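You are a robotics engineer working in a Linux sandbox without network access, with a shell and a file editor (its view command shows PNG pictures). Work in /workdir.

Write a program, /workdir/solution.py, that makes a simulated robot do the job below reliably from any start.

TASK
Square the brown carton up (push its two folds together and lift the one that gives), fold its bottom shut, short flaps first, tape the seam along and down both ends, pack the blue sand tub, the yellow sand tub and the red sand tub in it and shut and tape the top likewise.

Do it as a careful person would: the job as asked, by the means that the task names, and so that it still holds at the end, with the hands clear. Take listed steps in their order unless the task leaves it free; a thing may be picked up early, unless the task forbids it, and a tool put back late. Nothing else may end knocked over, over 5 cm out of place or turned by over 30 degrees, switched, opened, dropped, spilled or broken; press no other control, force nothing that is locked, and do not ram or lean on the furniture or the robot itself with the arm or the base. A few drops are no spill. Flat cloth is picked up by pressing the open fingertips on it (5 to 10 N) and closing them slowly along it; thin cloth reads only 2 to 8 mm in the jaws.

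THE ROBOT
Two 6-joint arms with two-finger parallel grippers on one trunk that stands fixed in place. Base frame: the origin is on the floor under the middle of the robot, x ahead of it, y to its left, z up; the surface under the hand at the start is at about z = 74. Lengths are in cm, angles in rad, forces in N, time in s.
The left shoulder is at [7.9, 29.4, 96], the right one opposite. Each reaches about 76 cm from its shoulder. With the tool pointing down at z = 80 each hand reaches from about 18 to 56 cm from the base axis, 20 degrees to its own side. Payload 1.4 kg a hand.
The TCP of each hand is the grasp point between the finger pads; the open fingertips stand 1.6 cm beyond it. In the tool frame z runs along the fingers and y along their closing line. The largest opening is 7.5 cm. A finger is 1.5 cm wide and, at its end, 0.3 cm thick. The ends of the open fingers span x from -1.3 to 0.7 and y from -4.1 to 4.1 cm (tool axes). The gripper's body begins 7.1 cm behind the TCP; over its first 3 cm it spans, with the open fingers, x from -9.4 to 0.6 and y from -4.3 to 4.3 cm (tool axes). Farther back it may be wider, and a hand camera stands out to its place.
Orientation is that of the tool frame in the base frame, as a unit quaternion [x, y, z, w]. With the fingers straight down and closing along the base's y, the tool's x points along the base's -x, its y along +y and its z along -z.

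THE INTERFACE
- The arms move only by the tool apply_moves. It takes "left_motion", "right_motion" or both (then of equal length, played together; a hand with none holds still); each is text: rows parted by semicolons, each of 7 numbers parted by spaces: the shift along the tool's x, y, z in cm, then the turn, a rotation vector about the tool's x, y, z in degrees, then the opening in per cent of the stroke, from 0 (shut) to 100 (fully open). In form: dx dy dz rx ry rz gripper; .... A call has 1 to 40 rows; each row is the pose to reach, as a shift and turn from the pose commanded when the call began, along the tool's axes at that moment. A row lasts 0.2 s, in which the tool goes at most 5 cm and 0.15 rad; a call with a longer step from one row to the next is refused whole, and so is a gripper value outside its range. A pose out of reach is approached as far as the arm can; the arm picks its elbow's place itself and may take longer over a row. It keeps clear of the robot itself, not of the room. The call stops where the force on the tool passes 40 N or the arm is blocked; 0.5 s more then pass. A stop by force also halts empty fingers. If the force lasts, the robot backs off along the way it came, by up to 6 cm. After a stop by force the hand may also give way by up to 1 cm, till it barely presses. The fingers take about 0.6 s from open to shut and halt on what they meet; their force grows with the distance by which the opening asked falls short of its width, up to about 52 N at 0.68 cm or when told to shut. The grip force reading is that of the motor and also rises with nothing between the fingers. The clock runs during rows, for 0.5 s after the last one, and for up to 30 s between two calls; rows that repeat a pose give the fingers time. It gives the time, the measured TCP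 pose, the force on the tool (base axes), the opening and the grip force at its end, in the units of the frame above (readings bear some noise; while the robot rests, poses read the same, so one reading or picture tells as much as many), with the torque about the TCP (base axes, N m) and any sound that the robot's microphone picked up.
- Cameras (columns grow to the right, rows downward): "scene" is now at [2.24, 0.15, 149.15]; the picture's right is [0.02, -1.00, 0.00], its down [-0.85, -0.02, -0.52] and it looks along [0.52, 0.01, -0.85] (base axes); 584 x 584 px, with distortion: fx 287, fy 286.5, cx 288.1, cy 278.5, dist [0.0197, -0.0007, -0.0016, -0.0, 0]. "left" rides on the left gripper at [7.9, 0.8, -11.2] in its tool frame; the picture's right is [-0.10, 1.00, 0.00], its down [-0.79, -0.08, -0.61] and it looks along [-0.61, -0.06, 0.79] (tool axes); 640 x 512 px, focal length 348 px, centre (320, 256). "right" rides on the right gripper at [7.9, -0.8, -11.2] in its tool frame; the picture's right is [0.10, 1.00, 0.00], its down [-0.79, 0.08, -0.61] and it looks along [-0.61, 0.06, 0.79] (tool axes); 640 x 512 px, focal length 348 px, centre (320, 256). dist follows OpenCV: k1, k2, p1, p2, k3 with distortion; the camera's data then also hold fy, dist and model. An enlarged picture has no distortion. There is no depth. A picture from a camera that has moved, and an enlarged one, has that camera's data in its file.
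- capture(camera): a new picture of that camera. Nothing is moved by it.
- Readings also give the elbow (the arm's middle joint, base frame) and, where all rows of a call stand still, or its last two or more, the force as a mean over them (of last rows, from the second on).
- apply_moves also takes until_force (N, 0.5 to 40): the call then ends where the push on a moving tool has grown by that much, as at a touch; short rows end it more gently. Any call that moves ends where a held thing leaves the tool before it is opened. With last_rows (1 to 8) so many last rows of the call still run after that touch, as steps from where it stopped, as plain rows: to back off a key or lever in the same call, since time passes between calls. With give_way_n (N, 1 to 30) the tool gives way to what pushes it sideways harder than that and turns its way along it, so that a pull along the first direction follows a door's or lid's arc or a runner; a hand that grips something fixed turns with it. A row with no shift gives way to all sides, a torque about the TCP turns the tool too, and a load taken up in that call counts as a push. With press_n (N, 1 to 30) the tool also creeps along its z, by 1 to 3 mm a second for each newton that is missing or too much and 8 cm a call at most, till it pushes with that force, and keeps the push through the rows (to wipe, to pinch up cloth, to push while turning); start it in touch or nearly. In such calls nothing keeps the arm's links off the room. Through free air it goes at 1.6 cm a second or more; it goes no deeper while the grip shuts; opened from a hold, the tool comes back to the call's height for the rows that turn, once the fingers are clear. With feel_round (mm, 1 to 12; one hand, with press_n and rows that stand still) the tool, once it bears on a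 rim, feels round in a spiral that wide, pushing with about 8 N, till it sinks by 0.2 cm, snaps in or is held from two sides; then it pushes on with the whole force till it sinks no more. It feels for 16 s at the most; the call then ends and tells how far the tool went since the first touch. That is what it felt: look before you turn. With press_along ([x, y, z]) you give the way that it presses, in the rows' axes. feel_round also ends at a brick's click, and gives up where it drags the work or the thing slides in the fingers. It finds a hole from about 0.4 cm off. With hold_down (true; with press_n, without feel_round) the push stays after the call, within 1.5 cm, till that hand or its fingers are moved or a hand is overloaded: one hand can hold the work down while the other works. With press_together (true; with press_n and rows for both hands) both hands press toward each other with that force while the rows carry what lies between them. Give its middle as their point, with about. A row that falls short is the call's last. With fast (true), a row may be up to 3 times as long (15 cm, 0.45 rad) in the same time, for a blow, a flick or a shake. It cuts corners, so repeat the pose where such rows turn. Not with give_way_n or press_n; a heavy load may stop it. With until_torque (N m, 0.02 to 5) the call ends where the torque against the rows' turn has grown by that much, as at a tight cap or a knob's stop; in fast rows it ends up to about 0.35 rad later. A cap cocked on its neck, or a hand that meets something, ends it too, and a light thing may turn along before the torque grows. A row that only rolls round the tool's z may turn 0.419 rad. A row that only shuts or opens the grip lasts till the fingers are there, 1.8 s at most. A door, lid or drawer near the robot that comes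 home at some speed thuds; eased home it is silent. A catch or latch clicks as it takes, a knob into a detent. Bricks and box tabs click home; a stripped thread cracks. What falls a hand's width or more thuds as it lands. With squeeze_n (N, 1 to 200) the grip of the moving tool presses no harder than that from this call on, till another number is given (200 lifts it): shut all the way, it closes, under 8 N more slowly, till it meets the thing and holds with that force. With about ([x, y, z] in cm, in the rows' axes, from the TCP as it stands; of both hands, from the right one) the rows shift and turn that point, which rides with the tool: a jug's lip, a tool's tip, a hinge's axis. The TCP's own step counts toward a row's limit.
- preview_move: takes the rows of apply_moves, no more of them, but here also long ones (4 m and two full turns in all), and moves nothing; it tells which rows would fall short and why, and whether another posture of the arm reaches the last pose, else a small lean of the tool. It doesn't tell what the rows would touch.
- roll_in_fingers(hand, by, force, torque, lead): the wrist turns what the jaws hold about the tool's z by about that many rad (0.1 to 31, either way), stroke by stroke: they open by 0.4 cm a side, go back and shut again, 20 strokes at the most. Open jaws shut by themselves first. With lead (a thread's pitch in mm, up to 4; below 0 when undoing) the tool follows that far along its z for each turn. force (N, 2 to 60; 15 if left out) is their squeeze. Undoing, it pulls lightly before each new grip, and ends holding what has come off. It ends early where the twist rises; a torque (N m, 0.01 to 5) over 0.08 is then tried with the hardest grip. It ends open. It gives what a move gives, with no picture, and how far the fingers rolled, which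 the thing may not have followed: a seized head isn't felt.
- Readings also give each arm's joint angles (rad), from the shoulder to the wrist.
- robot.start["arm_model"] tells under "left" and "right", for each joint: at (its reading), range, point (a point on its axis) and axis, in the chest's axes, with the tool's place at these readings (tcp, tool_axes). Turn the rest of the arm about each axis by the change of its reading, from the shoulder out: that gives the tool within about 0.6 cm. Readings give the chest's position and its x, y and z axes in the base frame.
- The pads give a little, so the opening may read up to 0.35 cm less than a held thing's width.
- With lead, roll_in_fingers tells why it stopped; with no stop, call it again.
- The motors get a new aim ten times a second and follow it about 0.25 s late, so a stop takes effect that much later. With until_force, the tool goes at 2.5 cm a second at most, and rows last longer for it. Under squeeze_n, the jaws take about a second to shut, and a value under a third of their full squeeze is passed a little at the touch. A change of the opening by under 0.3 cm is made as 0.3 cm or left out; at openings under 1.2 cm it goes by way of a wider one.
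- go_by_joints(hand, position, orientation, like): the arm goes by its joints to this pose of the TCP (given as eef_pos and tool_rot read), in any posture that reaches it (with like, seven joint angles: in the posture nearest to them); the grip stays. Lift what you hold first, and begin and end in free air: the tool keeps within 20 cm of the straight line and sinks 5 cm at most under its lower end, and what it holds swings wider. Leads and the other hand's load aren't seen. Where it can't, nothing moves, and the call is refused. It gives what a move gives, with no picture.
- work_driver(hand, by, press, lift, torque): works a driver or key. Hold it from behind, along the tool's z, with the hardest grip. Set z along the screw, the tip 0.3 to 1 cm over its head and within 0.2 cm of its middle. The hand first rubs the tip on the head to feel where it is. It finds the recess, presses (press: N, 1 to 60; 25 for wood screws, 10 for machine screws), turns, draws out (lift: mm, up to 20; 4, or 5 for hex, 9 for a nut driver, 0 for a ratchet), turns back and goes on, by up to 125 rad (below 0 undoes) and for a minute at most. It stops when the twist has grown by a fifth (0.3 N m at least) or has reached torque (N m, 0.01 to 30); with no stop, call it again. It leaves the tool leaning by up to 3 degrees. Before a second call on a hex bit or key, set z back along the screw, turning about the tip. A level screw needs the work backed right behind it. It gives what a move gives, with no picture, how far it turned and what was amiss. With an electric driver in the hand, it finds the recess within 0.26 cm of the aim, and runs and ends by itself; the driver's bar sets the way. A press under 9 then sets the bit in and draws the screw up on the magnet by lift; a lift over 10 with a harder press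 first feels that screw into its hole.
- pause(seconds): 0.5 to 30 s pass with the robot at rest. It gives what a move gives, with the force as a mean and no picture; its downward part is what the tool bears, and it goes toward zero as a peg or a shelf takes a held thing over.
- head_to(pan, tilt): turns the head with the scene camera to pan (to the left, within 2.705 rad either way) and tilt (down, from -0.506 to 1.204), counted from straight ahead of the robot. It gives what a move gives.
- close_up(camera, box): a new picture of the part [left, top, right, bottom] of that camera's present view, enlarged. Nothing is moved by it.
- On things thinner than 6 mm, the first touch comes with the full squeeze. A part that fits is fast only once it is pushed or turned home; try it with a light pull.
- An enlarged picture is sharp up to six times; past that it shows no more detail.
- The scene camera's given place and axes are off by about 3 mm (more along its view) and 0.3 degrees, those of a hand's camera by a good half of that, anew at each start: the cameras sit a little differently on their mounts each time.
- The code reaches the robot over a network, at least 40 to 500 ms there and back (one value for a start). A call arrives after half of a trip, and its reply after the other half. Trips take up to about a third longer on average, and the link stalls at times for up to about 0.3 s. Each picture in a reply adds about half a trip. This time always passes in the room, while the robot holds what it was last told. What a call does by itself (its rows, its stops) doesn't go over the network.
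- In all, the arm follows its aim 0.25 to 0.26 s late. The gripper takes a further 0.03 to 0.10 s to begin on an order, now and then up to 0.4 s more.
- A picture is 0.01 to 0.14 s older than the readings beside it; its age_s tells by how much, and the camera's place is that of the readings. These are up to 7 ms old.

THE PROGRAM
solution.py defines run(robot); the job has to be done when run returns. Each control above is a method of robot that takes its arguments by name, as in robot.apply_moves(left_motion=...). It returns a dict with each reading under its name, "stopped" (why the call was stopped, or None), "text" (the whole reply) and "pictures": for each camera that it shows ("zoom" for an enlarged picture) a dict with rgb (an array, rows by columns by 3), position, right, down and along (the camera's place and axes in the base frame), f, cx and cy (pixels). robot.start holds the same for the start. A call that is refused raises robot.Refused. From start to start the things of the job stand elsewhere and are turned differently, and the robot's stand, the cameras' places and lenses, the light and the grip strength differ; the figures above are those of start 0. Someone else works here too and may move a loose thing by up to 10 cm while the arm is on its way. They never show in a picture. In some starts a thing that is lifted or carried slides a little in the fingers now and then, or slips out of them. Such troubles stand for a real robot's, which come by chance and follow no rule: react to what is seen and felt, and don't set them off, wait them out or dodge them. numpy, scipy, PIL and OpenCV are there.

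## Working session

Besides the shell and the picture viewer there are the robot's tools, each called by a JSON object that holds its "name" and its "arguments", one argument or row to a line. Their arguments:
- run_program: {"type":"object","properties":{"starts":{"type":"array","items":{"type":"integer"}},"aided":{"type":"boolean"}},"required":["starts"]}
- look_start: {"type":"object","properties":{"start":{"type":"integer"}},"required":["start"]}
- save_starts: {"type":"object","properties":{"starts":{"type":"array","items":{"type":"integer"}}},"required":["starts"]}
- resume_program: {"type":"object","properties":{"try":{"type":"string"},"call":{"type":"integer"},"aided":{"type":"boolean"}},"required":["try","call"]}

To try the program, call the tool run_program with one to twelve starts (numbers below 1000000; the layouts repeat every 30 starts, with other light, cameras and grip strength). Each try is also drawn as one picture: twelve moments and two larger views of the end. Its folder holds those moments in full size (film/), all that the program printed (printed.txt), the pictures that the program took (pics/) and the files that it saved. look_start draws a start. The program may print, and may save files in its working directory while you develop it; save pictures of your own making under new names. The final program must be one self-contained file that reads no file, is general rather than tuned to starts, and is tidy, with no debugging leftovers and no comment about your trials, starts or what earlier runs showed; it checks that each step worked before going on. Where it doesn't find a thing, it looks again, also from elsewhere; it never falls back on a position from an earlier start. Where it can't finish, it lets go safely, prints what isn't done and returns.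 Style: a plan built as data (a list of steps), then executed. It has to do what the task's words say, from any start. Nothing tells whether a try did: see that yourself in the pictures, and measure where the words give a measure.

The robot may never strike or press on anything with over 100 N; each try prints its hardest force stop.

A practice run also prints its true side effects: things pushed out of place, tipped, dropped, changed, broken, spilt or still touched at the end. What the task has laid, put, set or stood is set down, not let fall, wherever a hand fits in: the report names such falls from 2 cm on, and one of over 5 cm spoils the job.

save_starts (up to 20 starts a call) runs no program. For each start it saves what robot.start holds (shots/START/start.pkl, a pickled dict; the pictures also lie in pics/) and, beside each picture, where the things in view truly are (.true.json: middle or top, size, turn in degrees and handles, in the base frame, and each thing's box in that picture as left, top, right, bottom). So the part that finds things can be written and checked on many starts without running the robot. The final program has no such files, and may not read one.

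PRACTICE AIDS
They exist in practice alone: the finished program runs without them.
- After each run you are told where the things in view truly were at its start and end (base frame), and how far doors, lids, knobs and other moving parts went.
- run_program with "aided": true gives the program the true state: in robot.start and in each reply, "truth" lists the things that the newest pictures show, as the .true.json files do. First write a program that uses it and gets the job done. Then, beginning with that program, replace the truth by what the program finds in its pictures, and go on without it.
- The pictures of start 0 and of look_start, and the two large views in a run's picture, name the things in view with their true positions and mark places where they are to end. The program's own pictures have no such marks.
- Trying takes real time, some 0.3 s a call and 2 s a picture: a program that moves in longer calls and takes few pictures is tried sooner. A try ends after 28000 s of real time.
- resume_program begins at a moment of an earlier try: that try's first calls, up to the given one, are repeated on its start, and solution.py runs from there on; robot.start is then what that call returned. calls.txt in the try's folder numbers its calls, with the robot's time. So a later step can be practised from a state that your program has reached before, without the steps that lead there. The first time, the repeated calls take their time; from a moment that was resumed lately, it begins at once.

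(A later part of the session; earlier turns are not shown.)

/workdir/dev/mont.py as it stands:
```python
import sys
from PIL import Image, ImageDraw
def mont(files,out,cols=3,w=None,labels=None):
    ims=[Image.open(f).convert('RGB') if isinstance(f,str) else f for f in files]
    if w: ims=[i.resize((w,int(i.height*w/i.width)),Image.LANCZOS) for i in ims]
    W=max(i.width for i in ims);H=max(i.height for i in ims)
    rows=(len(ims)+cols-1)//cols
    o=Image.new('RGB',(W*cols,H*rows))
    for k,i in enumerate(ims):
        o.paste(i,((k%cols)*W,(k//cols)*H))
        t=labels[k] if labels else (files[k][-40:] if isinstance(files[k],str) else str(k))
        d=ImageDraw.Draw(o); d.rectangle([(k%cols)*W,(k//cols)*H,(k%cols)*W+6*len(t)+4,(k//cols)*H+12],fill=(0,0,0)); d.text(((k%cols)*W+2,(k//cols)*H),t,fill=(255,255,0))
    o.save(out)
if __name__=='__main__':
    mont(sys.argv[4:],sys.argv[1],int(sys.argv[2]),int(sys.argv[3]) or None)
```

```bash
cd /workdir/runs/004_start0; ls -R . | head -60; cat calls.txt | cut -c1-300; grep -v -E "^chest|^\['stop|elbow|head pan" printed.txt | cut -c1-400 | head -120
```

```text
.:
calls.txt
film
film.png
pics
printed.txt
solution.py

./film:
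00_0s.png
01_0s.png
02_8s.png
03_8s.png
04_8s.png
05_8s.png
06_16s.png
07_16s.png
08_21s.png
09_21s.png
10_22s.png
11_22s.png

./pics:
000_left.json
000_left.png
000_right.json
000_right.png
000_scene.json
000_scene.png
006_scene.json
006_scene.png
007_zoom.json
007_zoom.png
008_zoom.json
008_zoom.png
009_zoom.json
009_zoom.png
010_zoom.json
010_zoom.png
012_right.json
012_right.png
014_right.json
014_right.png
017_right.json
017_right.png
020_right.json
020_right.png
1 2.0 s apply_moves
2 3.5 s apply_moves
3 5.0 s head_to
4 7.8 s apply_moves
5 8.0 s capture
6 8.2 s close_up
7 8.4 s close_up
8 8.7 s close_up
9 8.9 s close_up
10 11.5 s apply_moves
11 11.6 s capture
12 12.6 s apply_moves
13 12.8 s capture
14 16.1 s apply_moves
15 16.3 s capture
16 21.4 s apply_moves
17 21.6 s capture
['Refused', 'start']
time: 2.0
left_eef_pos: [26.86, 41.29, 103.37]
left_tool_rot: [-0.146, 0.989, 0.003, 0.001]
left_ft_force: [-0.6, -1.2, -2.0]
left_wrist_torque: [0.04, -0.03, 0.03]
left_width: 7.5
left_grip_force: 0.0
left_joint angles: [-0.461, 0.045, 0.0, 1.564, 1.527, 1.576, -0.168]
left hand out of reach, approached as far as the arm can: row 7 (row 7: joint 4 at its end (1 is at the shoulder); short by 1.0 cm and 0.017 rad)
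right_eef_pos: [31.98, -9.41, 95.26]
right_tool_rot: [0.0, 1.0, 0.002, -0.001]
right_ft_force: [0.4, -0.1, 0.1]
right_wrist_torque: [0.02, -0.02, 0.01]
right_width: 7.5
right_grip_force: 0.0
right_joint angles: [0.593, 0.367, 0.0, 1.497, 1.276, 1.567, 0.595]
left joints allow a turn about the tool's z of: [1.571, -1.92]
time: 3.5
left_eef_pos: [26.87, 41.27, 103.37]
left_tool_rot: [-0.146, 0.989, 0.003, 0.001]
left_ft_force: [-1.2, -0.8, -2.2]
left_wrist_torque: [0.03, -0.02, 0.06]
left_width: 7.5
left_grip_force: 0.1
left_joint angles: [-0.461, 0.045, 0.0, 1.564, 1.527, 1.576, -0.168]
right_eef_pos: [25.86, -12.7, 103.1]
right_tool_rot: [-0.107, 0.994, -0.001, -0.002]
right_ft_force: [0.2, 0.4, -1.2]
right_wrist_torque: [0.0, 0.02, -0.02]
right_width: 7.5
right_grip_force: 0.0
right_joint angles: [0.648, 0.136, 0.0, 1.477, 1.532, 1.571, 0.433]
right hand out of reach, approached as far as the arm can: row 4 (row 4: joint 4 at its end (1 is at the shoulder); short by 3.3 cm and 0.07 rad)
right joints allow a turn about the tool's z of: [1.571, -2.618]
time: 5.0
left_eef_pos: [26.87, 41.27, 103.37]
left_tool_rot: [-0.146, 0.989, 0.003, 0.001]
left_ft_force: [-1.0, -2.3, -2.2]
left_wrist_torque: [0.05, 0.0, 0.02]
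left_width: 7.5
left_grip_force: 0.1
left_joint angles: [-0.461, 0.045, 0.0, 1.564, 1.527, 1.576, -0.168]
right_eef_pos: [25.86, -12.69, 103.1]
right_tool_rot: [-0.107, 0.994, -0.001, -0.002]
right_ft_force: [0.5, 0.6, -1.0]
right_wrist_torque: [0.02, 0.0, -0.04]
right_width: 7.5
right_grip_force: 0.0
right_joint angles: [0.648, 0.136, 0.0, 1.477, 1.532, 1.571, 0.433]
time: 7.8
left_eef_pos: [26.87, 41.27, 103.38]
left_tool_rot: [-0.146, 0.989, 0.003, 0.001]
left_ft_force: [-1.0, -0.8, -1.2]
left_wrist_torque: [0.02, 0.01, 0.03]
left_width: 7.5
left_grip_force: 0.1
left_joint angles: [-0.461, 0.045, 0.0, 1.564, 1.527, 1.576, -0.168]
right_eef_pos: [19.48, -47.09, 99.7]
right_tool_rot: [0.556, 0.831, 0.002, -0.001]
right_ft_force: [-1.1, 2.8, -2.6]
right_wrist_torque: [-0.01, -0.06, 0.06]
right_width: 7.5
right_grip_force: 0.0
right_joint angles: [-0.949, -0.042, 0.0, 1.798, 1.388, 1.567, 0.227]
right joints allow a turn about the tool's z of: [1.92, -2.443]
taken
3.66 times; it has an f, cx and cy of its own
5.85 times; it has an f, cx and cy of its own
5.30 times; it has an f, cx and cy of its own
3.65 times; it has an f, cx and cy of its own
time: 11.5
left_eef_pos: [26.88, 41.28, 103.38]
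left_tool_rot: [-0.146, 0.989, 0.003, 0.001]
left_ft_force: [-0.3, -0.5, -0.5]
left_wrist_torque: [0.03, -0.01, -0.01]
left_width: 7.5
left_grip_force: 0.1
left_joint angles: [-0.461, 0.047, 0.0, 1.564, 1.527, 1.576, -0.168]
right_eef_pos: [42.05, -52.29, 94.99]
right_tool_rot: [0.108, 0.994, -0.001, 0.009]
right_ft_force: [-7.0, 4.5, -2.8]
right_wrist_torque: [-0.01, -0.03, -0.07]
right_width: 7.5
right_grip_force: 0.1
right_joint angles: [-0.525, 0.827, 0.0, 0.773, 1.524, 1.566, -0.307]
right hand out of reach, approached as far as the arm can: row 9 (row 9: joint 4 at its end (1 is at the shoulder); short by 2.1 cm and 0.07 rad)
right joints allow a turn about the tool's z of: [2.443, -1.745]
time: 12.6
left_eef_pos: [26.87, 41.28, 103.38]
left_tool_rot: [-0.146, 0.989, 0.003, 0.001]
left_ft_force: [-1.4, -0.2, -1.1]
left_wrist_torque: [0.07, 0.01, 0.01]
left_width: 7.5
left_grip_force: 0.0
left_joint angles: [-0.461, 0.047, 0.0, 1.562, 1.527, 1.576, -0.168]
right_eef_pos: [43.69, -52.6, 93.64]
right_tool_rot: [0.105, 0.994, -0.004, 0.015]
right_ft_force: [7.7, -5.2, 2.2]
right_wrist_torque: [-0.03, -0.04, -0.02]
right_width: 7.5
right_grip_force: 0.1
right_joint angles: [-0.513, 0.902, 0.0, 0.691, 1.517, 1.566, -0.302]
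right hand out of reach, approached as far as the arm can: row 1 (row 1: joint 4 at its end (1 is at the shoulder); short by 1.0 cm and 0.0 rad)
right joints allow a turn about the tool's z of: [2.443, -1.745]
time: 16.1
left_eef_pos: [26.89, 41.27, 103.38]
left_tool_rot: [-0.146, 0.989, 0.003, 0.001]
left_ft_force: [-0.6, -1.2, -1.0]
left_wrist_torque: [0.02, -0.02, 0.02]
left_width: 7.5
left_grip_force: 0.1
left_joint angles: [-0.461, 0.047, 0.0, 1.562, 1.527, 1.576, -0.168]
right_eef_pos: [36.95, -59.16, 93.38]
right_tool_rot: [0.777, 0.63, 0.002, 0.002]
right_ft_force: [-6.0, 5.1, -3.1]
right_wrist_torque: [0.0, -0.05, 0.04]
right_width: 7.5
right_grip_force: 0.1
right_joint angles: [-0.841, 0.735, 0.0, 1.002, 1.4, 1.567, 0.937]
```

View /workdir/runs/004_start0/film.png

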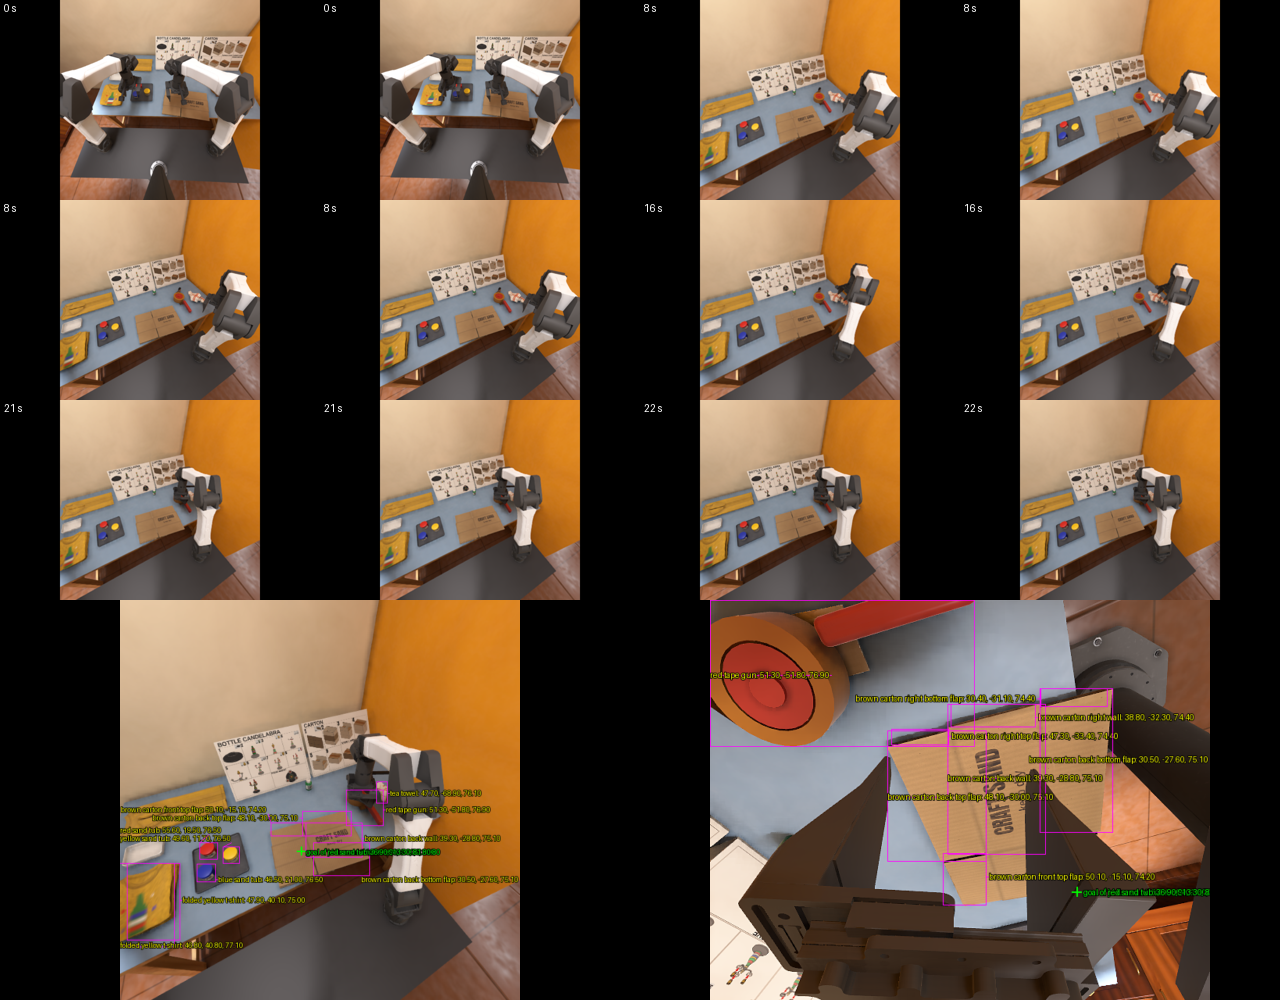

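```bash
cd /workdir; P=runs/004_start0/pics; python3 dev/mont.py tmp/m.png 2 0 $P/007_zoom.png $P/008_zoom.png $P/009_zoom.png $P/010_zoom.png; python3 dev/mont.py tmp/m2.png 2 0 $P/012_right.png $P/014_right.png $P/017_right.png $P/020_right.png; cat $P/009_zoom.json
```

```text
{"position": [2.67, -3.51, 150.79], "right": [-0.435, -0.9004, 0.0], "down": [-0.6456, 0.3119, -0.6971], "along": [0.6277, -0.3032, -0.717], "f": 1522.4, "cx": -46.0, "cy": 267.8, "age_s": 0.04}
```

View /workdir/tmp/m.png

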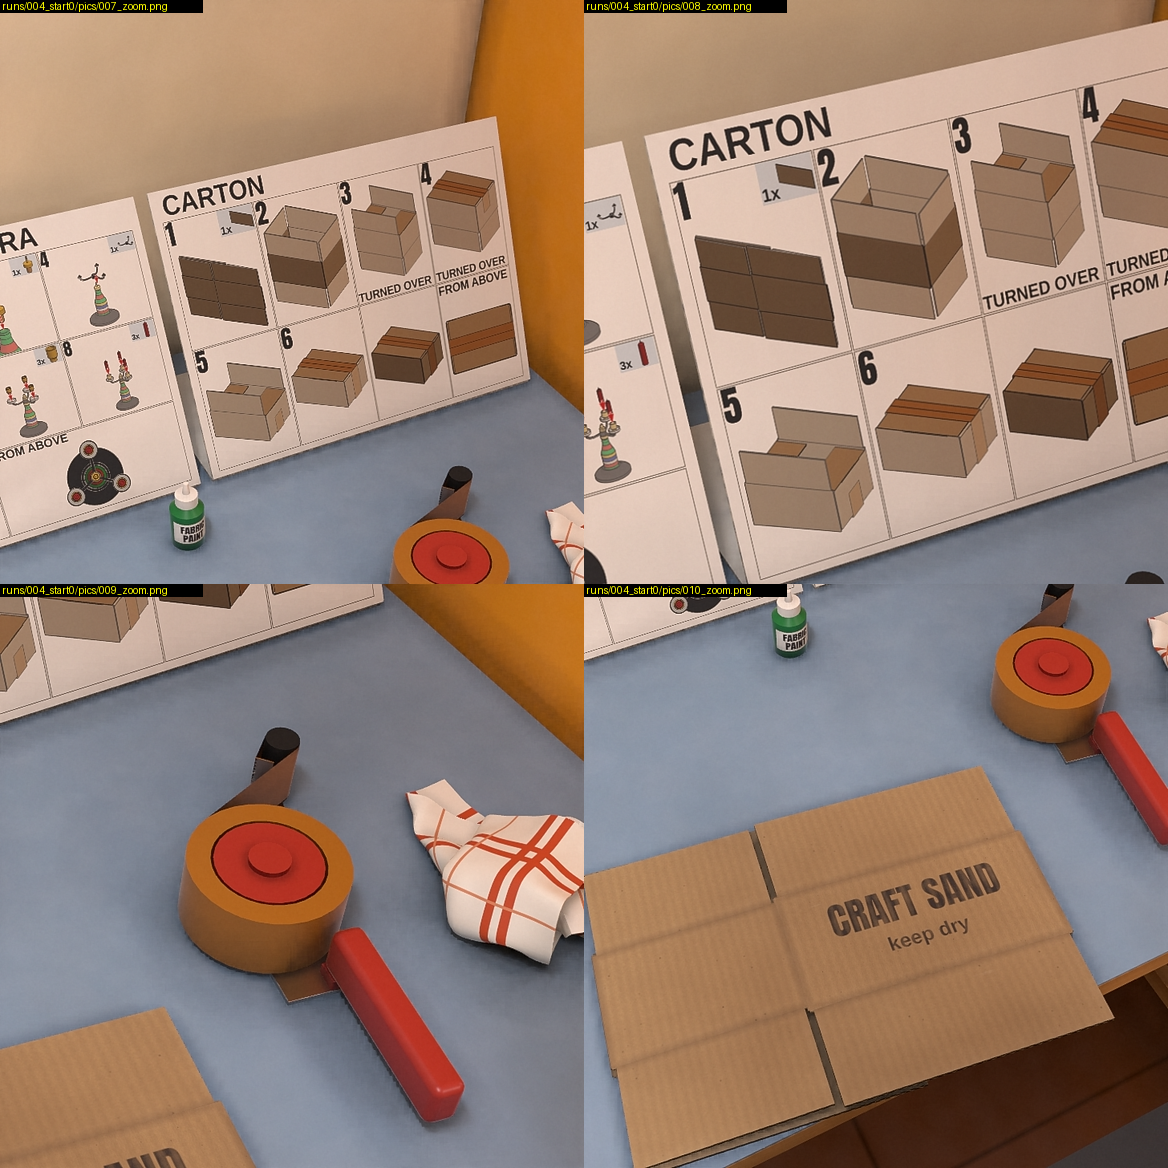

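View /workdir/tmp/m2.png

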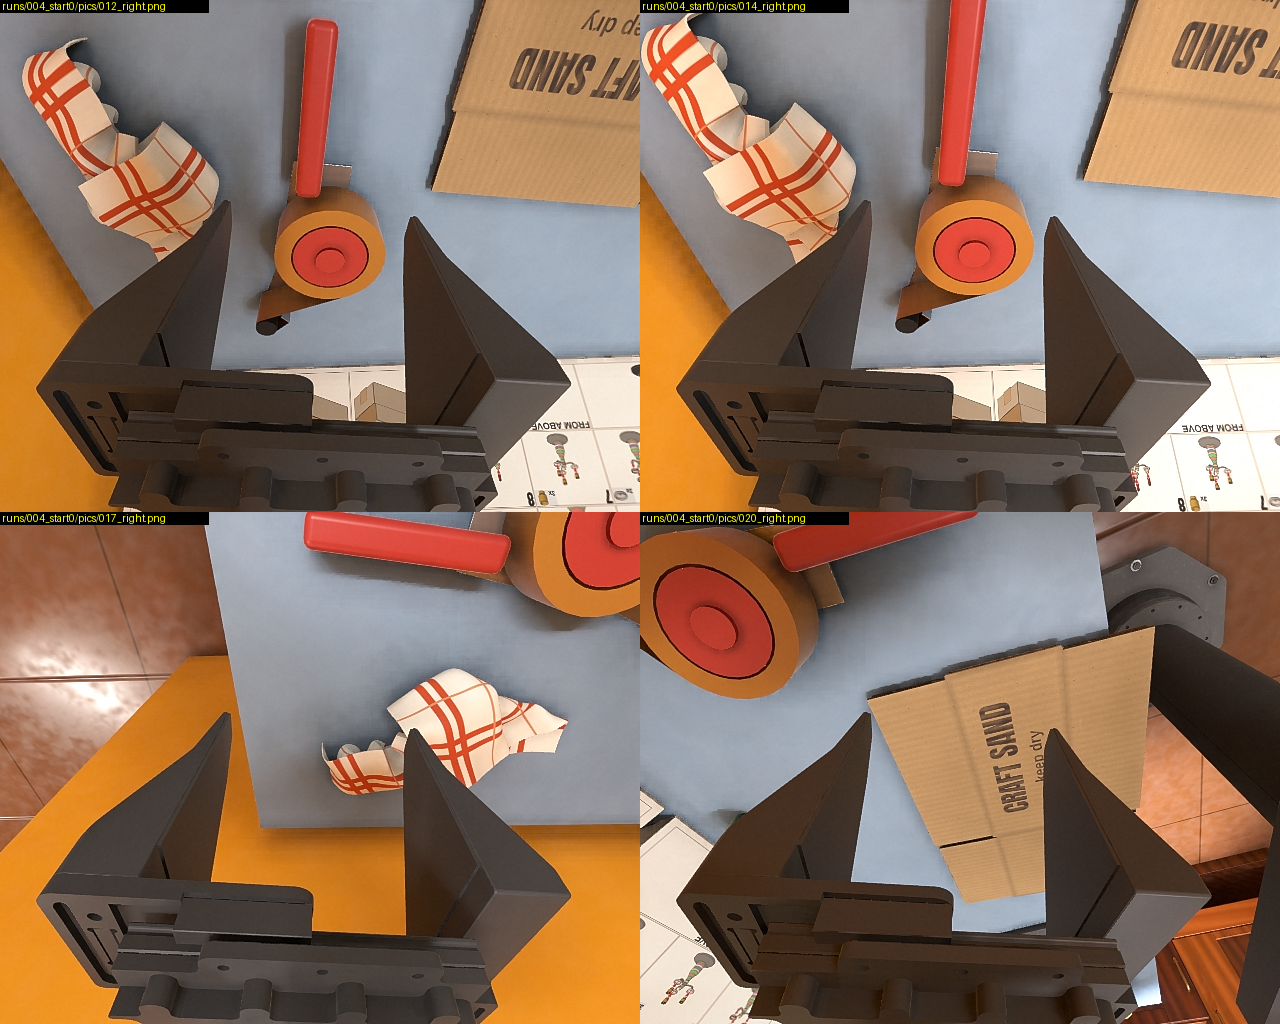

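```bash
cd /workdir; cat > dev/lib.py <<'E'
import math, pickle
import numpy as np
import cv2
from scipy.spatial.transform import Rotation as Rot
from PIL import Image

HANDS = ('left', 'right')
X, Y, Z = np.eye(3)


def vec(*a):
    return np.array(a, float)


def unit(v):
    v = np.asarray(v, float)
    return v / np.linalg.norm(v)


def turn(axis, deg):
    return Rot.from_rotvec(unit(axis) * math.radians(deg)).as_matrix()


def rotvec(R):
    return Rot.from_matrix(R).as_rotvec()


def down(yaw=0.0):
    return turn(Z, yaw) @ np.diag([-1.0, 1.0, -1.0])


def frame(z, y):
    z = unit(z)
    y = unit(np.asarray(y, float) - z * np.dot(y, z))
    return np.column_stack([np.cross(y, z), y, z])


class Kin:
    def __init__(s, model, chest):
        keep = [i for i, a in enumerate(model['axis']) if np.linalg.norm(a) > 0.5]
        s.keep = keep
        s.at = np.array(model['at'])[keep]
        s.lo, s.hi = np.array(model['range'])[keep].T
        s.pt = np.array(model['point'])[keep] + chest
        s.ax = np.array([unit(model['axis'][i]) for i in keep])
        s.p0 = np.array(model['tcp']) + chest
        s.R0 = Rot.from_matrix(np.array(model['tool_axes']).T).as_matrix()
        s.K = [np.array([[0, -a[2], a[1]], [a[2], 0, -a[0]], [-a[1], a[0], 0]]) for a in s.ax]

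    def fk(s, q):
        R, t, P, A = np.eye(3), np.zeros(3), [], []
        for K, a, p, d in zip(s.K, s.ax, s.pt, q - s.at):
            P.append(R @ p + t)
            A.append(R @ a)
            Ri = np.eye(3) + math.sin(d) * K + (1 - math.cos(d)) * K @ K
            t = t + R @ (p - Ri @ p)
            R = R @ Ri
        return R @ s.p0 + t, R @ s.R0, np.array(P), np.array(A)

    def ik(s, p, R, q, its=40):
        q = np.array(q, float)
        for _ in range(its):
            p1, R1, P, A = s.fk(q)
            e = np.r_[(p - p1) / 20, rotvec(R @ R1.T)]
            if np.abs(e).max() < 1e-4:
                break
            J = np.vstack([np.cross(A, p1 - P).T / 20, A.T])
            dq = np.linalg.solve(J.T @ J + 1e-4 * np.eye(6), J.T @ e)
            q = np.clip(q + dq * min(1, 0.4 / np.abs(dq).max()), s.lo, s.hi)
        ok = np.abs(e).max() < 3e-3
        return q, (min((q - s.lo).min(), (s.hi - q).min()) if ok else -np.abs(e).max())


class Cam:
    def __init__(s, pic):
        s.rgb = pic.get('rgb')
        s.p = np.array(pic['position'], float)
        s.R = np.array([pic['right'], pic['down'], pic['along']], float)
        s.K = np.array([[pic['f'], 0, pic['cx']], [0, pic.get('fy', pic['f']), pic['cy']], [0, 0, 1]], float)
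        s.dist = np.array(pic.get('dist', np.zeros(5)), float)

    def px(s, P):
        P = np.asarray(P, float)
        c = (P - s.p) @ s.R.T
        x, y = c[..., 0] / c[..., 2], c[..., 1] / c[..., 2]
        k1, k2, p1, p2, k3 = s.dist
        r2 = x * x + y * y
        g = 1 + r2 * (k1 + r2 * (k2 + r2 * k3))
        x, y = x * g + 2 * p1 * x * y + p2 * (r2 + 2 * x * x), y * g + p1 * (r2 + 2 * y * y) + 2 * p2 * x * y
        return np.stack([s.K[0, 0] * x + s.K[0, 2], s.K[1, 1] * y + s.K[1, 2]], -1)

    def ray(s, uv):
        uv = np.asarray(uv, float)
        n = cv2.undistortPoints(uv.reshape(-1, 1, 2), s.K, s.dist).reshape(-1, 2)
        return (np.c_[n, np.ones(len(n))] @ s.R).reshape(uv.shape[:-1] + (3,))

    def on_plane(s, uv, point, normal=Z):
        d = s.ray(uv)
        return s.p + d * (np.dot(np.asarray(point) - s.p, normal) / (d @ normal))[..., None]

    def sample(s, P):
        uv = s.px(P).astype(np.float32)
        return cv2.remap(s.rgb, uv[..., 0], uv[..., 1], cv2.INTER_LINEAR)


class Bot:
    def __init__(s, robot):
        s.r = robot
        s.now = robot.start
        s.truth = {}
        s.model = robot.start.get('arm_model')
        s.kin = None
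        s.take(robot.start)
        s.cmd = {h: s.pose(h) for h in HANDS}
        s.grip = {h: min(100, s.now[h + '_width'] / 7.5 * 100) for h in HANDS}
        s.n = 0

    def take(s, r):
        if 'left_eef_pos' in r:
            s.now = r
        t = r.get('truth')
        if t:
            t = t['things'] if isinstance(t, dict) else t
            for x in t:
                s.truth[x['name']] = x
        return r

    def pose(s, h):
        return np.array(s.now[h + '_eef_pos'], float), Rot.from_quat(s.now[h + '_tool_rot']).as_matrix()

    def q(s, h):
        return np.array(s.now[h + '_joint angles'])[[0, 1, 3, 4, 5, 6]]

    def move(s, left=None, right=None, step=3.5, ang=0.13, hold=0, **opt):
        ways = {h: w for h, w in (('left', left), ('right', right)) if w is not None}
        ways = {h: [w] if isinstance(w, tuple) else w for h, w in ways.items()}
        rows = {h: [] for h in ways}
        at = {h: s.cmd[h] + (s.grip[h],) for h in ways}
        for k in range(max(map(len, ways.values()))):
            to = {}
            for h, w in ways.items():
                t = w[min(k, len(w) - 1)]
                t = tuple(t) + (None,) * (3 - len(t))
                to[h] = tuple(a if b is None else b for a, b in zip(at[h], t))
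            n = max(1, *(math.ceil(max(np.linalg.norm(to[h][0] - at[h][0]) / step, np.linalg.norm(rotvec(at[h][1].T @ to[h][1])) / ang)) for h in ways))
            for h in ways:
                rv = rotvec(at[h][1].T @ to[h][1])
                for i in range(1, n + 1):
                    rows[h].append((at[h][0] + (to[h][0] - at[h][0]) * i / n, at[h][1] @ Rot.from_rotvec(rv * i / n).as_matrix(), to[h][2]))
            at = to
        for h in ways:
            rows[h] += [rows[h][-1]] * hold
        total = len(next(iter(rows.values())))
        for a in range(0, total, 40):
            text = {}
            for h in ways:
                p0, R0 = s.cmd[h]
                text[h + '_motion'] = ';'.join(' '.join('%.3f' % v for v in [*(R0.T @ (p - p0)), *np.degrees(rotvec(R0.T @ R)), g]) for p, R, g in rows[h][a:a + 40])
            r = s.take(s.r.apply_moves(**text, **opt))
            s.n += 1
            short = 'out of reach' in r['text']
            for h in ways:
                p, R, g = rows[h][a:a + 40][-1]
                s.cmd[h], s.grip[h] = (p, R), g
                if r['stopped'] or short or 'press_n' in opt or 'give_way_n' in opt:
                    s.cmd[h] = s.pose(h)
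                m = s.pose(h)
                print('t%.0f' % r['time'], h[0], 'goal', np.round(p, 1), 'err', np.round(m[0] - p, 2), np.round(np.degrees(rotvec(m[1] @ R.T)), 1), 'F', r[h + '_ft_force'], 'w', r[h + '_width'])
            extra = [l for l in r['text'].split('\n') if not l.startswith(('time', 'left_', 'right_', 'chest', 'head', 'left joints', 'right joints', 'truth'))]
            if extra or r['stopped']:
                print('   !!', r['stopped'], extra)
            if r['stopped'] or short:
                break
        return r

    def look(s, cam='scene'):
        r = s.take(s.r.capture(camera=cam))
        c = Cam(r['pictures'][cam])
        if cam == 'scene':
            s.scene = c
        return c

    def head(s, pan, tilt):
        s.take(s.r.head_to(pan=pan, tilt=tilt))
        return s.look()

    def zoom(s, P, cm, cam=None, name='scene'):
        cam = cam or s.scene
        u, v = cam.px(P)
        H, W = cam.rgb.shape[:2]
        w = min(cm * cam.K[0, 0] / np.linalg.norm(np.asarray(P) - cam.p), min(H, W) / 2 - 1)
        u, v = np.clip(u, w, W - w), np.clip(v, w, H - w)
        r = s.take(s.r.close_up(camera=name, box=[int(u - w), int(v - w), int(u + w), int(v + w)]))
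        return Cam(r['pictures']['zoom'])

    def angles(s):
        print('   ANG', ' '.join('%s=%.0f' % (''.join(w[0] for w in n.split()[2:]) if 'back' not in n else 'K' + ''.join(w[0] for w in n.split()[3:]), t['now']) for n, t in sorted(s.truth.items()) if 'now' in t), {k: s.truth.get('brown carton', {}).get(k) for k in ('centre', 'yaw', 'tilt')})
E
cat > dev/mk.sh <<'E'
#!/bin/bash
cd /workdir; cat dev/lib.py "$@" > solution.py; python3 -m py_compile solution.py
E
chmod +x dev/mk.sh
cat > dev/off.py <<'E'
import sys,json,pickle
sys.path.insert(0,'/workdir/dev')
from lib import *
from mont import mont
np.set_printoptions(precision=2,suppress=True,linewidth=200)
ST=pickle.load(open('/workdir/shots/0/start.pkl','rb'))
KIN={h:Kin(ST['arm_model'][h],np.array(ST['chest position'])) for h in HANDS}
Q0={h:KIN[h].at for h in HANDS}
def load(path):
    d=json.load(open(path[:-4]+'.json')); d['rgb']=np.array(Image.open(path).convert('RGB')); return Cam(d)
def plan(c,x0,x1,y0,y1,z,res=0.05,grid=True):
    xs=np.arange(x1,x0,-res); ys=np.arange(y1,y0,-res)
    P=np.stack(np.broadcast_arrays(xs[:,None],ys[None,:],z),-1).astype(float)
    im=c.sample(P).copy()
    if grid:
        for x in range(int(np.ceil(x0)),int(x1)+1):
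            for y in range(int(np.ceil(y0)),int(y1)+1):
                cv2.circle(im,(int((y1-y)/res),int((x1-x)/res)),2 if x%5==0 and y%5==0 else 0,(0,255,0),-1)
            if x%5==0: cv2.putText(im,str(x),(0,int((x1-x)/res)),0,0.4,(255,255,0))
        for y in range(int(np.ceil(y0)),int(y1)+1):
            if y%5==0: cv2.putText(im,str(y),(int((y1-y)/res),10),0,0.4,(255,255,0))
    return Image.fromarray(im)
E
cat > tmp/a.py <<'E'
from off import *
k=KIN['right']
def best(h,p,R):
    k=KIN[h]; b=-9
    for q in (Q0[h],vec(0,0.3,2.0,-0.5,1.57,0),vec(0,0.8,1.2,0.3,1.57,0)):
        b=max(b,k.ik(p,R,q)[1])
    return b
for tilt in (0,20,45,90):
  print('tilt',tilt,'rows z, cols radial x at y=-30')
  print('    ',' '.join('%5d'%x for x in range(15,85,5)))
  for z in range(115,72,-5):
    R=turn(Y,-tilt)@down()
    print('%4d'%z,' '.join('%5.2f'%m if (m:=best('right',vec(x,-30,z),R))>=0 else '    .' for x in range(15,85,5)))
c=load('runs/004_start0/pics/009_zoom.png')
mont([plan(c,34,70,-64,-42,z,0.04) for z in (74.2,76.9,79.6)],'tmp/m.png',3)
E
PYTHONPATH=dev python3 tmp/a.py
```

```text
Traceback (most recent call last):
  File "/workdir/tmp/a.py", line 1, in <module>
    from off import *
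  File "/workdir/dev/off.py", line 3, in <module>
    from lib import *
  File "/workdir/dev/lib.py", line 3, in <module>
    import cv2
ModuleNotFoundError: No module named 'cv2'
```

View /workdir/tmp/m.png

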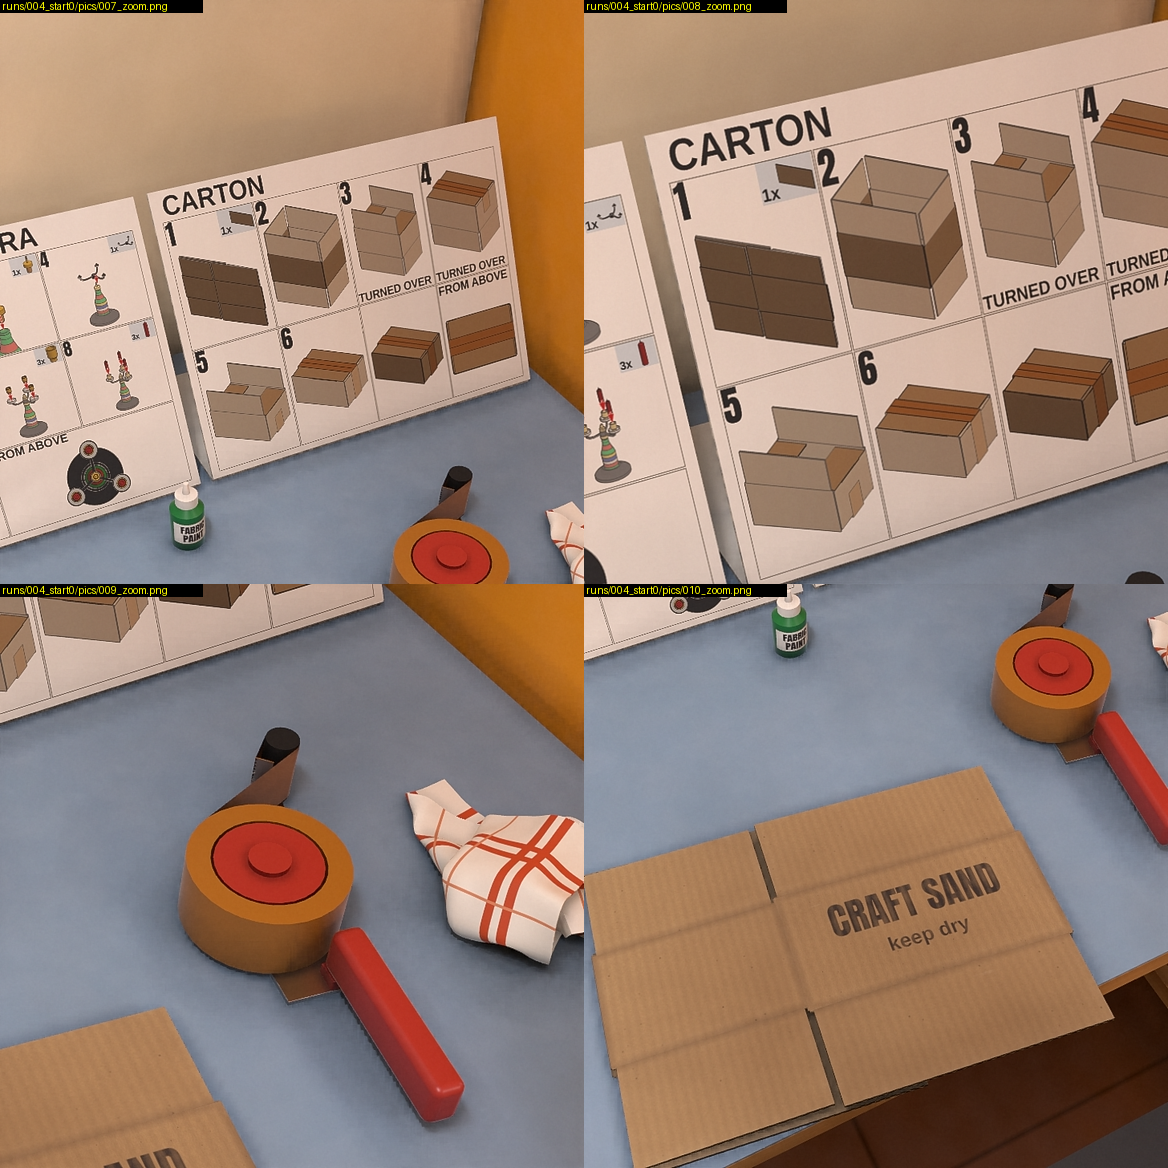

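```bash
which -a python python3; python3 -c "
import importlib.metadata as m
print([(d.name,d.version) for d in m.distributions()])"; which gcc g++ cc ffmpeg
```

```text
/bin/python
/bin/python3
[('opencv-python-headless', '4.12.0.88'), ('PyOpenGL', '3.1.10'), ('scipy', '1.16.1'), ('pillow', '12.3.0'), ('fsspec', '2024.12.0'), ('numpy', '2.3.5'), ('absl-py', '2.2.2'), ('glfw', '2.10.0'), ('mujoco', '3.10.0'), ('etils', '1.12.0'), ('typing_extensions', '4.15.0'), ('importlib_resources', '6.4.4'), ('zipp', '3.21.0')]which: no gcc in (/usr/local/sbin:/usr/local/bin:/usr/sbin:/usr/bin:/sbin:/bin)
which: no g++ in (/usr/local/sbin:/usr/local/bin:/usr/sbin:/usr/bin:/sbin:/bin)
which: no cc in (/usr/local/sbin:/usr/local/bin:/usr/sbin:/usr/bin:/sbin:/bin)
which: no ffmpeg in (/usr/local/sbin:/usr/local/bin:/usr/sbin:/usr/bin:/sbin:/bin)
```

View /workdir/tmp/m.png

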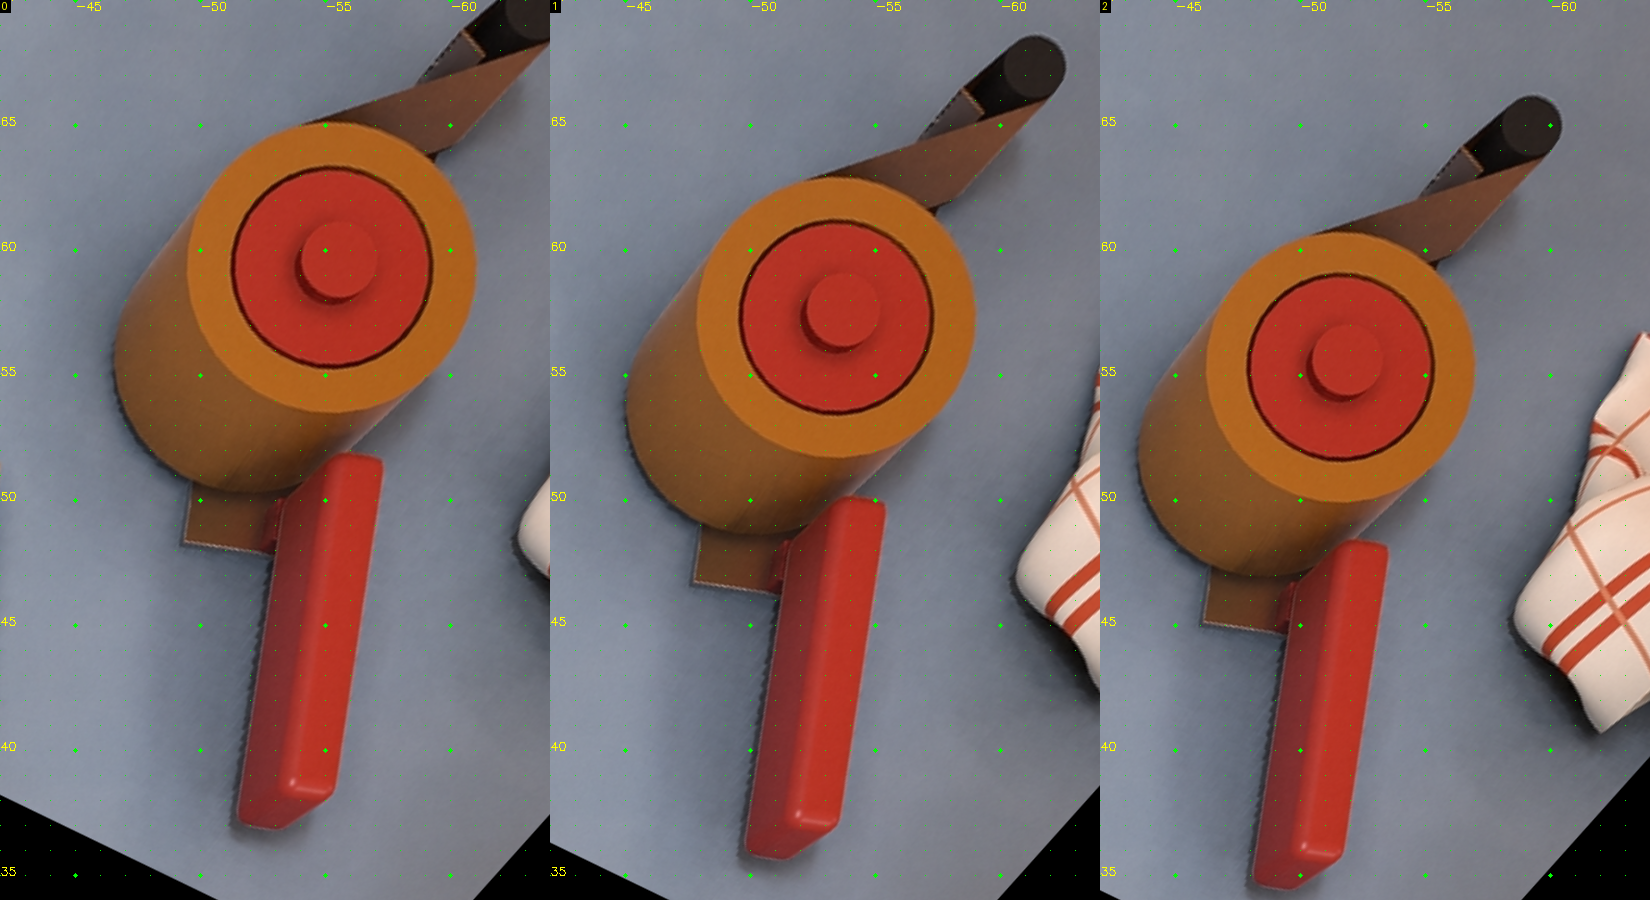

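```bash
cd /workdir; cat > tmp/e.py <<'E'


def run(robot):
    b = Bot(robot)
    print(type(robot.start['truth']), str(robot.start['truth'])[:300])
    b.move(left=(vec(30, 40, 95), down(10)))
    cam = vec(2.5, 0, 150)
    P = vec(45, -8, 100)
    v = unit(P - cam)
    b.head(-0.2, 0.9)
    z = unit(np.cross(v, np.cross(vec(1, 0.6, 0), v)))
    b.move(right=(P, frame(z, np.cross(Z, z))))
    b.zoom(P - 7 * z, 14)
    b.move(right=(P, frame(z, -v)))
    b.zoom(P - 7 * z, 14)
    b.zoom(P - 2 * z, 6)
    b.move(right=(P, frame(z, -v), 0))
    b.move(right=(P, frame(z, np.cross(Z, z))))
    b.zoom(P - 7 * z, 14)
    b.zoom(P - 2 * z, 6)
    b.look('right')
    b.head(-0.6, 0.9)
    R = down(-8) 
    G = vec(46.3, -52.9, 76.9)
    b.move(right=[(vec(40, -30, 95), down(), 100), (G + 12 * Z, R, 70)])
    b.look('right')
    b.move(right=(G + 0.5 * Z, R, 70), step=2)
    b.look('right')
    b.move(right=(None, None, 0), hold=3)
    print(b.now['text'][:900])
    b.move(right=(G + 10 * Z, R), step=1.5)
    c = b.look('right')
    b.look()
    print(b.truth.get('red tape gun'))
    b.move(right=(vec(38, -25, 97), down(30)), step=2)
    b.head(-0.2, 0.9)
    print(b.truth.get('red tape gun'))
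    H = vec(38, -25, 97) + turn(Z, 30) @ vec(17, -3, 0)
    b.zoom(H, 9)
    b.move(right=(vec(38, -25, 97), down(80)), step=2)
    H = vec(38, -25, 97) + turn(Z, 80) @ vec(17, -3, 0)
    b.zoom(H, 9)
    b.move(right=(vec(45, -20, 103), turn(Y, -45) @ down(80)), step=2)
    H = vec(45, -20, 103) + turn(Y, -45) @ turn(Z, 80) @ vec(17, -3, 0)
    b.zoom(H, 9)
    b.move(right=(vec(45, -20, 108), turn(Y, -90) @ down(80)), step=2)
    H = vec(45, -20, 108) + turn(Y, -90) @ turn(Z, 80) @ vec(17, -3, 0)
    b.zoom(H, 9)
    b.look()
    b.look('right')
    print(b.truth.get('red tape gun'))
E
dev/mk.sh tmp/e.py
```

```text
(no output)
```

{"name": "run_program", "arguments": {
  "starts": [0],
  "aided": true
}}

```text
start 0: the program ran to its end; ended at 39 s after 35 calls; force stops 0; side effects: tape gun is still touched; picture: runs/005_start0/film.png
truly, at the start (base frame, cm): brown carton middle [41.3, -13.9, 74.2], turned -98.0 degrees; blue sand tub middle [46.5, 21.0, 76.5], turned -107.0 degrees; brown carton inside top [36.9, -13.3, 81.8], turned -98.0 degrees; yellow sand tub middle [49.6, 11.7, 76.5], turned -69.0 degrees; red sand tub middle [55.6, 19.5, 76.5], turned -100.0 degrees; brown carton left bottom flap middle [33.4, -9.3, 74.8], turned to 0.0 degrees (shut 90.0, open 0.0); brown carton front bottom flap middle [32.5, -12.7, 74.2], turned to 0.0 degrees (shut 90.0, open 0.0); brown carton left wall middle [41.8, -10.5, 74.8], turned to 2.0 degrees (shut 90.0, open 0.0); order tray middle [50.7, 16.4, 74.6], turned -88.0 degrees; brown carton back bottom flap middle [30.5, -27.6, 75.1], turned to 0.0 degrees (shut 90.0, open 0.0); brown carton left top flap middle [50.2, -11.6, 74.8], turned to 0.0 degrees (shut 90.0, open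 0.0); brown carton front top flap middle [50.1, -15.1, 74.2], turned to 0.0 degrees (shut 90.0, open 0.0); brown carton back wall middle [39.3, -28.8, 75.1], turned to 178.0 degrees (shut 90.0, open 0.0); folded yellow t-shirt middle [46.8, 40.8, 77.1], turned -89.0 degrees; folded yellow t-shirt middle [47.9, 40.1, 75.0], turned -91.0 degrees; brown carton back top flap middle [48.1, -30.0, 75.1], turned to 0.0 degrees (shut 90.0, open 0.0)
truly, at the end (base frame, cm): brown carton middle [41.3, -13.9, 74.2], turned -98.0 degrees; blue sand tub middle [46.5, 21.0, 76.5], turned -107.0 degrees; brown carton inside top [36.9, -13.3, 81.8], turned -98.0 degrees; yellow sand tub middle [49.6, 11.7, 76.5], turned -69.0 degrees; red sand tub middle [55.6, 19.5, 76.5], turned -100.0 degrees; red tape gun middle [46.3, -15.2, 102.4], turned 91.0 degrees; folded yellow t-shirt middle [46.8, 40.8, 77.1], turned -89.0 degrees; folded yellow t-shirt middle [47.9, 40.1, 75.0], turned -91.0 degrees; brown carton front top flap middle [50.1, -15.1, 74.2], turned to 0.0 degrees (shut 90.0, open 0.0); brown carton back top flap middle [48.1, -30.0, 75.1], turned to 0.0 degrees (shut 90.0, open 0.0); brown carton back wall middle [39.3, -28.8, 75.1], turned to 178.0 degrees (shut 90.0, open 0.0); brown carton left top flap middle [50.2, -11.6, 74.8], turned to 0.0 degrees (shut 90.0, open 0.0); brown carton left wall middle [41.8, -10.5, 74.8], turned to 2.0 degrees (shut 90.0, open 0.0); brown carton front bottom flap middle [32.5, -12.7, 74.2], turned to 0.0 degrees (shut 90.0, open 0.0); brown carton back bottom flap middle [30.5, -27.6, 75.1], turned to 0.0 degrees (shut 90.0, open 0.0); brown carton left bottom flap middle [33.4, -9.3, 74.8], turned to 0.0 degrees (shut 90.0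, open 0.0)
truly, parts that move: brown carton left bottom flap turns from 90 (shut) to 0 (open) degrees: 0 at the start, 0 to 0 on the way, 0 at the end; brown carton front bottom flap turns from 90 (shut) to 0 (open) degrees: 0 at the start, 0 to 0 on the way, 0 at the end; brown carton left wall turns from 90 (shut) to 0 (open) degrees: 2 at the start, 2 to 2 on the way, 2 at the end; brown carton back bottom flap turns from 90 (shut) to 0 (open) degrees: 0 at the start, 0 to 0 on the way, 0 at the end; brown carton left top flap turns from 90 (shut) to 0 (open) degrees: 0 at the start, 0 to 0 on the way, 0 at the end; brown carton front top flap turns from 90 (shut) to 0 (open) degrees: 0 at the start, 0 to 0 on the way, 0 at the end; brown carton back wall turns from 90 (shut) to 0 (open) degrees: 178 at the start, 178 to 178 on the way, 178 at the end; brown carton back top flap turns from 90 (shut) to 0 (open) degrees: 0 at the start, 0 to 0 on the way, 0 at the end
 its end (1 is at the shoulder); short by 0.2 cm and 0.07 rad)']
t11 r goal [ 45.  -8. 100.] err [-1.33 -0.06 -0.01] [-1.7 17.8 -0.3] F [-0.4, -0.5, -0.5] w 0.0
   !! None ['right hand out of reach, approached as far as the arm can: row 1 (row 1: joint 4 at its end (1 is at the shoulder); short by 0.3 cm and 0.105 rad)']
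t19 r goal [ 46.3 -52.9  88.9] err [ 0.53 -0.26 -0.13] [-0.9 -1.7 -0. ] F [-10.7, 5.0, -3.3] w 5.25
t21 r goal [ 46.3 -52.9  77.4] err [ 0.24 -0.13  0.69] [-0.3 -0.6 -0. ] F [-9.6, 5.4, 2.1] w 5.25
t23 r goal [ 46.3 -52.9  77.4] err [ 0.17 -0.14  0.77] [-0.3 -0.3 -0.1] F [2.9, -1.2, 2.7] w 2.18
time: 22.9
left_eef_pos: [30.22, 40.27, 95.08]
left_tool_rot: [-0.088, 0.996, 0.001, -0.001]
left_ft_force: [-1.2, 0.3, 0.3]
left_mean force: [-0.78, -0.31, -0.27]
left_wrist_torque: [0.04, -0.01, 0.04]
left_width: 7.5
left_grip_force: 0.0
left_joint angles: [-0.367, 0.136, 0.0, 1.796, 1.21, 1.574, -0.192]
left_elbow: [11.2, 32.02, 122.19]
right_eef_pos: [46.47, -53.04, 78.17]
right_tool_rot: [0.071, 0.997, -0.002, 0.003]
right_ft_force: [2.9, -1.2, 2.7]
right_mean force: [1.26, -0.6, 2.14]
right_wrist_torque: [-0.06, 0.05, 0.01]
right_width: 2.18
right_grip_force: 52.1
right_joint angles: [-0.485, 1.124, 0.0, 0.894, 1.117, 1.573, -0.344]
right_elbow: [28.82, -42.0, 107.37]
right joints allow a turn about the tool's z of: [2.443, -1.745]
chest position: [-0.0, 0.01, 96.02]
chest axes: [[1.0, 0.0, 0.0], [0.0, 1.0, -0.0001], [0.0, 0.0001, 1.0]]
head pan, tilt: [-0.599, 0.901]
t25 r goal [ 46.3 -52.9  86.9] err [-0.17  0.08 -1.07] [ 0.7  1.4 -0.1] F [-11.7, 6.1, -6.0] w 2.18
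{'name': 'red tape gun', 'centre': [51.3, -51.1, 84.4], 'size': [30.7, 12.5, 5.8], 'yaw': -4.0, 'tilt': 2, 'foot_top_z': [80.9, 87.8], 'handles': [[41.8, -52.1, 84.6]]}
t29 r goal [ 38. -25.  97.] err [-0.1  -0.21 -0.95] [-0.7  1.7 -0.3] F [-1.4, -0.4, -5.6] w 2.18
{'name': 'red tape gun', 'centre': [41.2, -21.2, 94.7], 'size': [30.7, 12.5, 5.8], 'yaw': 34.0, 'tilt': 2, 'foot_top_z': [91.2, 98.2], 'handles': [[34.4, -27.8, 95.0]]}
t34 r goal [ 38. -25.  97.] err [ 0.12 -0.48 -0.82] [-1.1  0.7 -0.4] F [7.9, 1.8, -2.0] w 2.18
t36 r goal [ 45. -20. 103.] err [-0.92 -0.81 -2.38] [-2.3  4.8  0.1] F [4.8, 4.6, -0.4] w 2.18
t38 r goal [ 45. -20. 108.] err [-0.04 -0.31 -3.17] [-4.7  6.4  0.6] F [0.1, -0.8, -2.2] w 2.18
{'name': 'red tape gun', 'centre': [46.3, -15.2, 102.4], 'size': [30.7, 12.5, 5.8], 'yaw': 91.0, 'tilt': 82, 'foot_top_z': [95.8, 109.0], 'handles': [[46.7, -24.5, 104.1]]}
```

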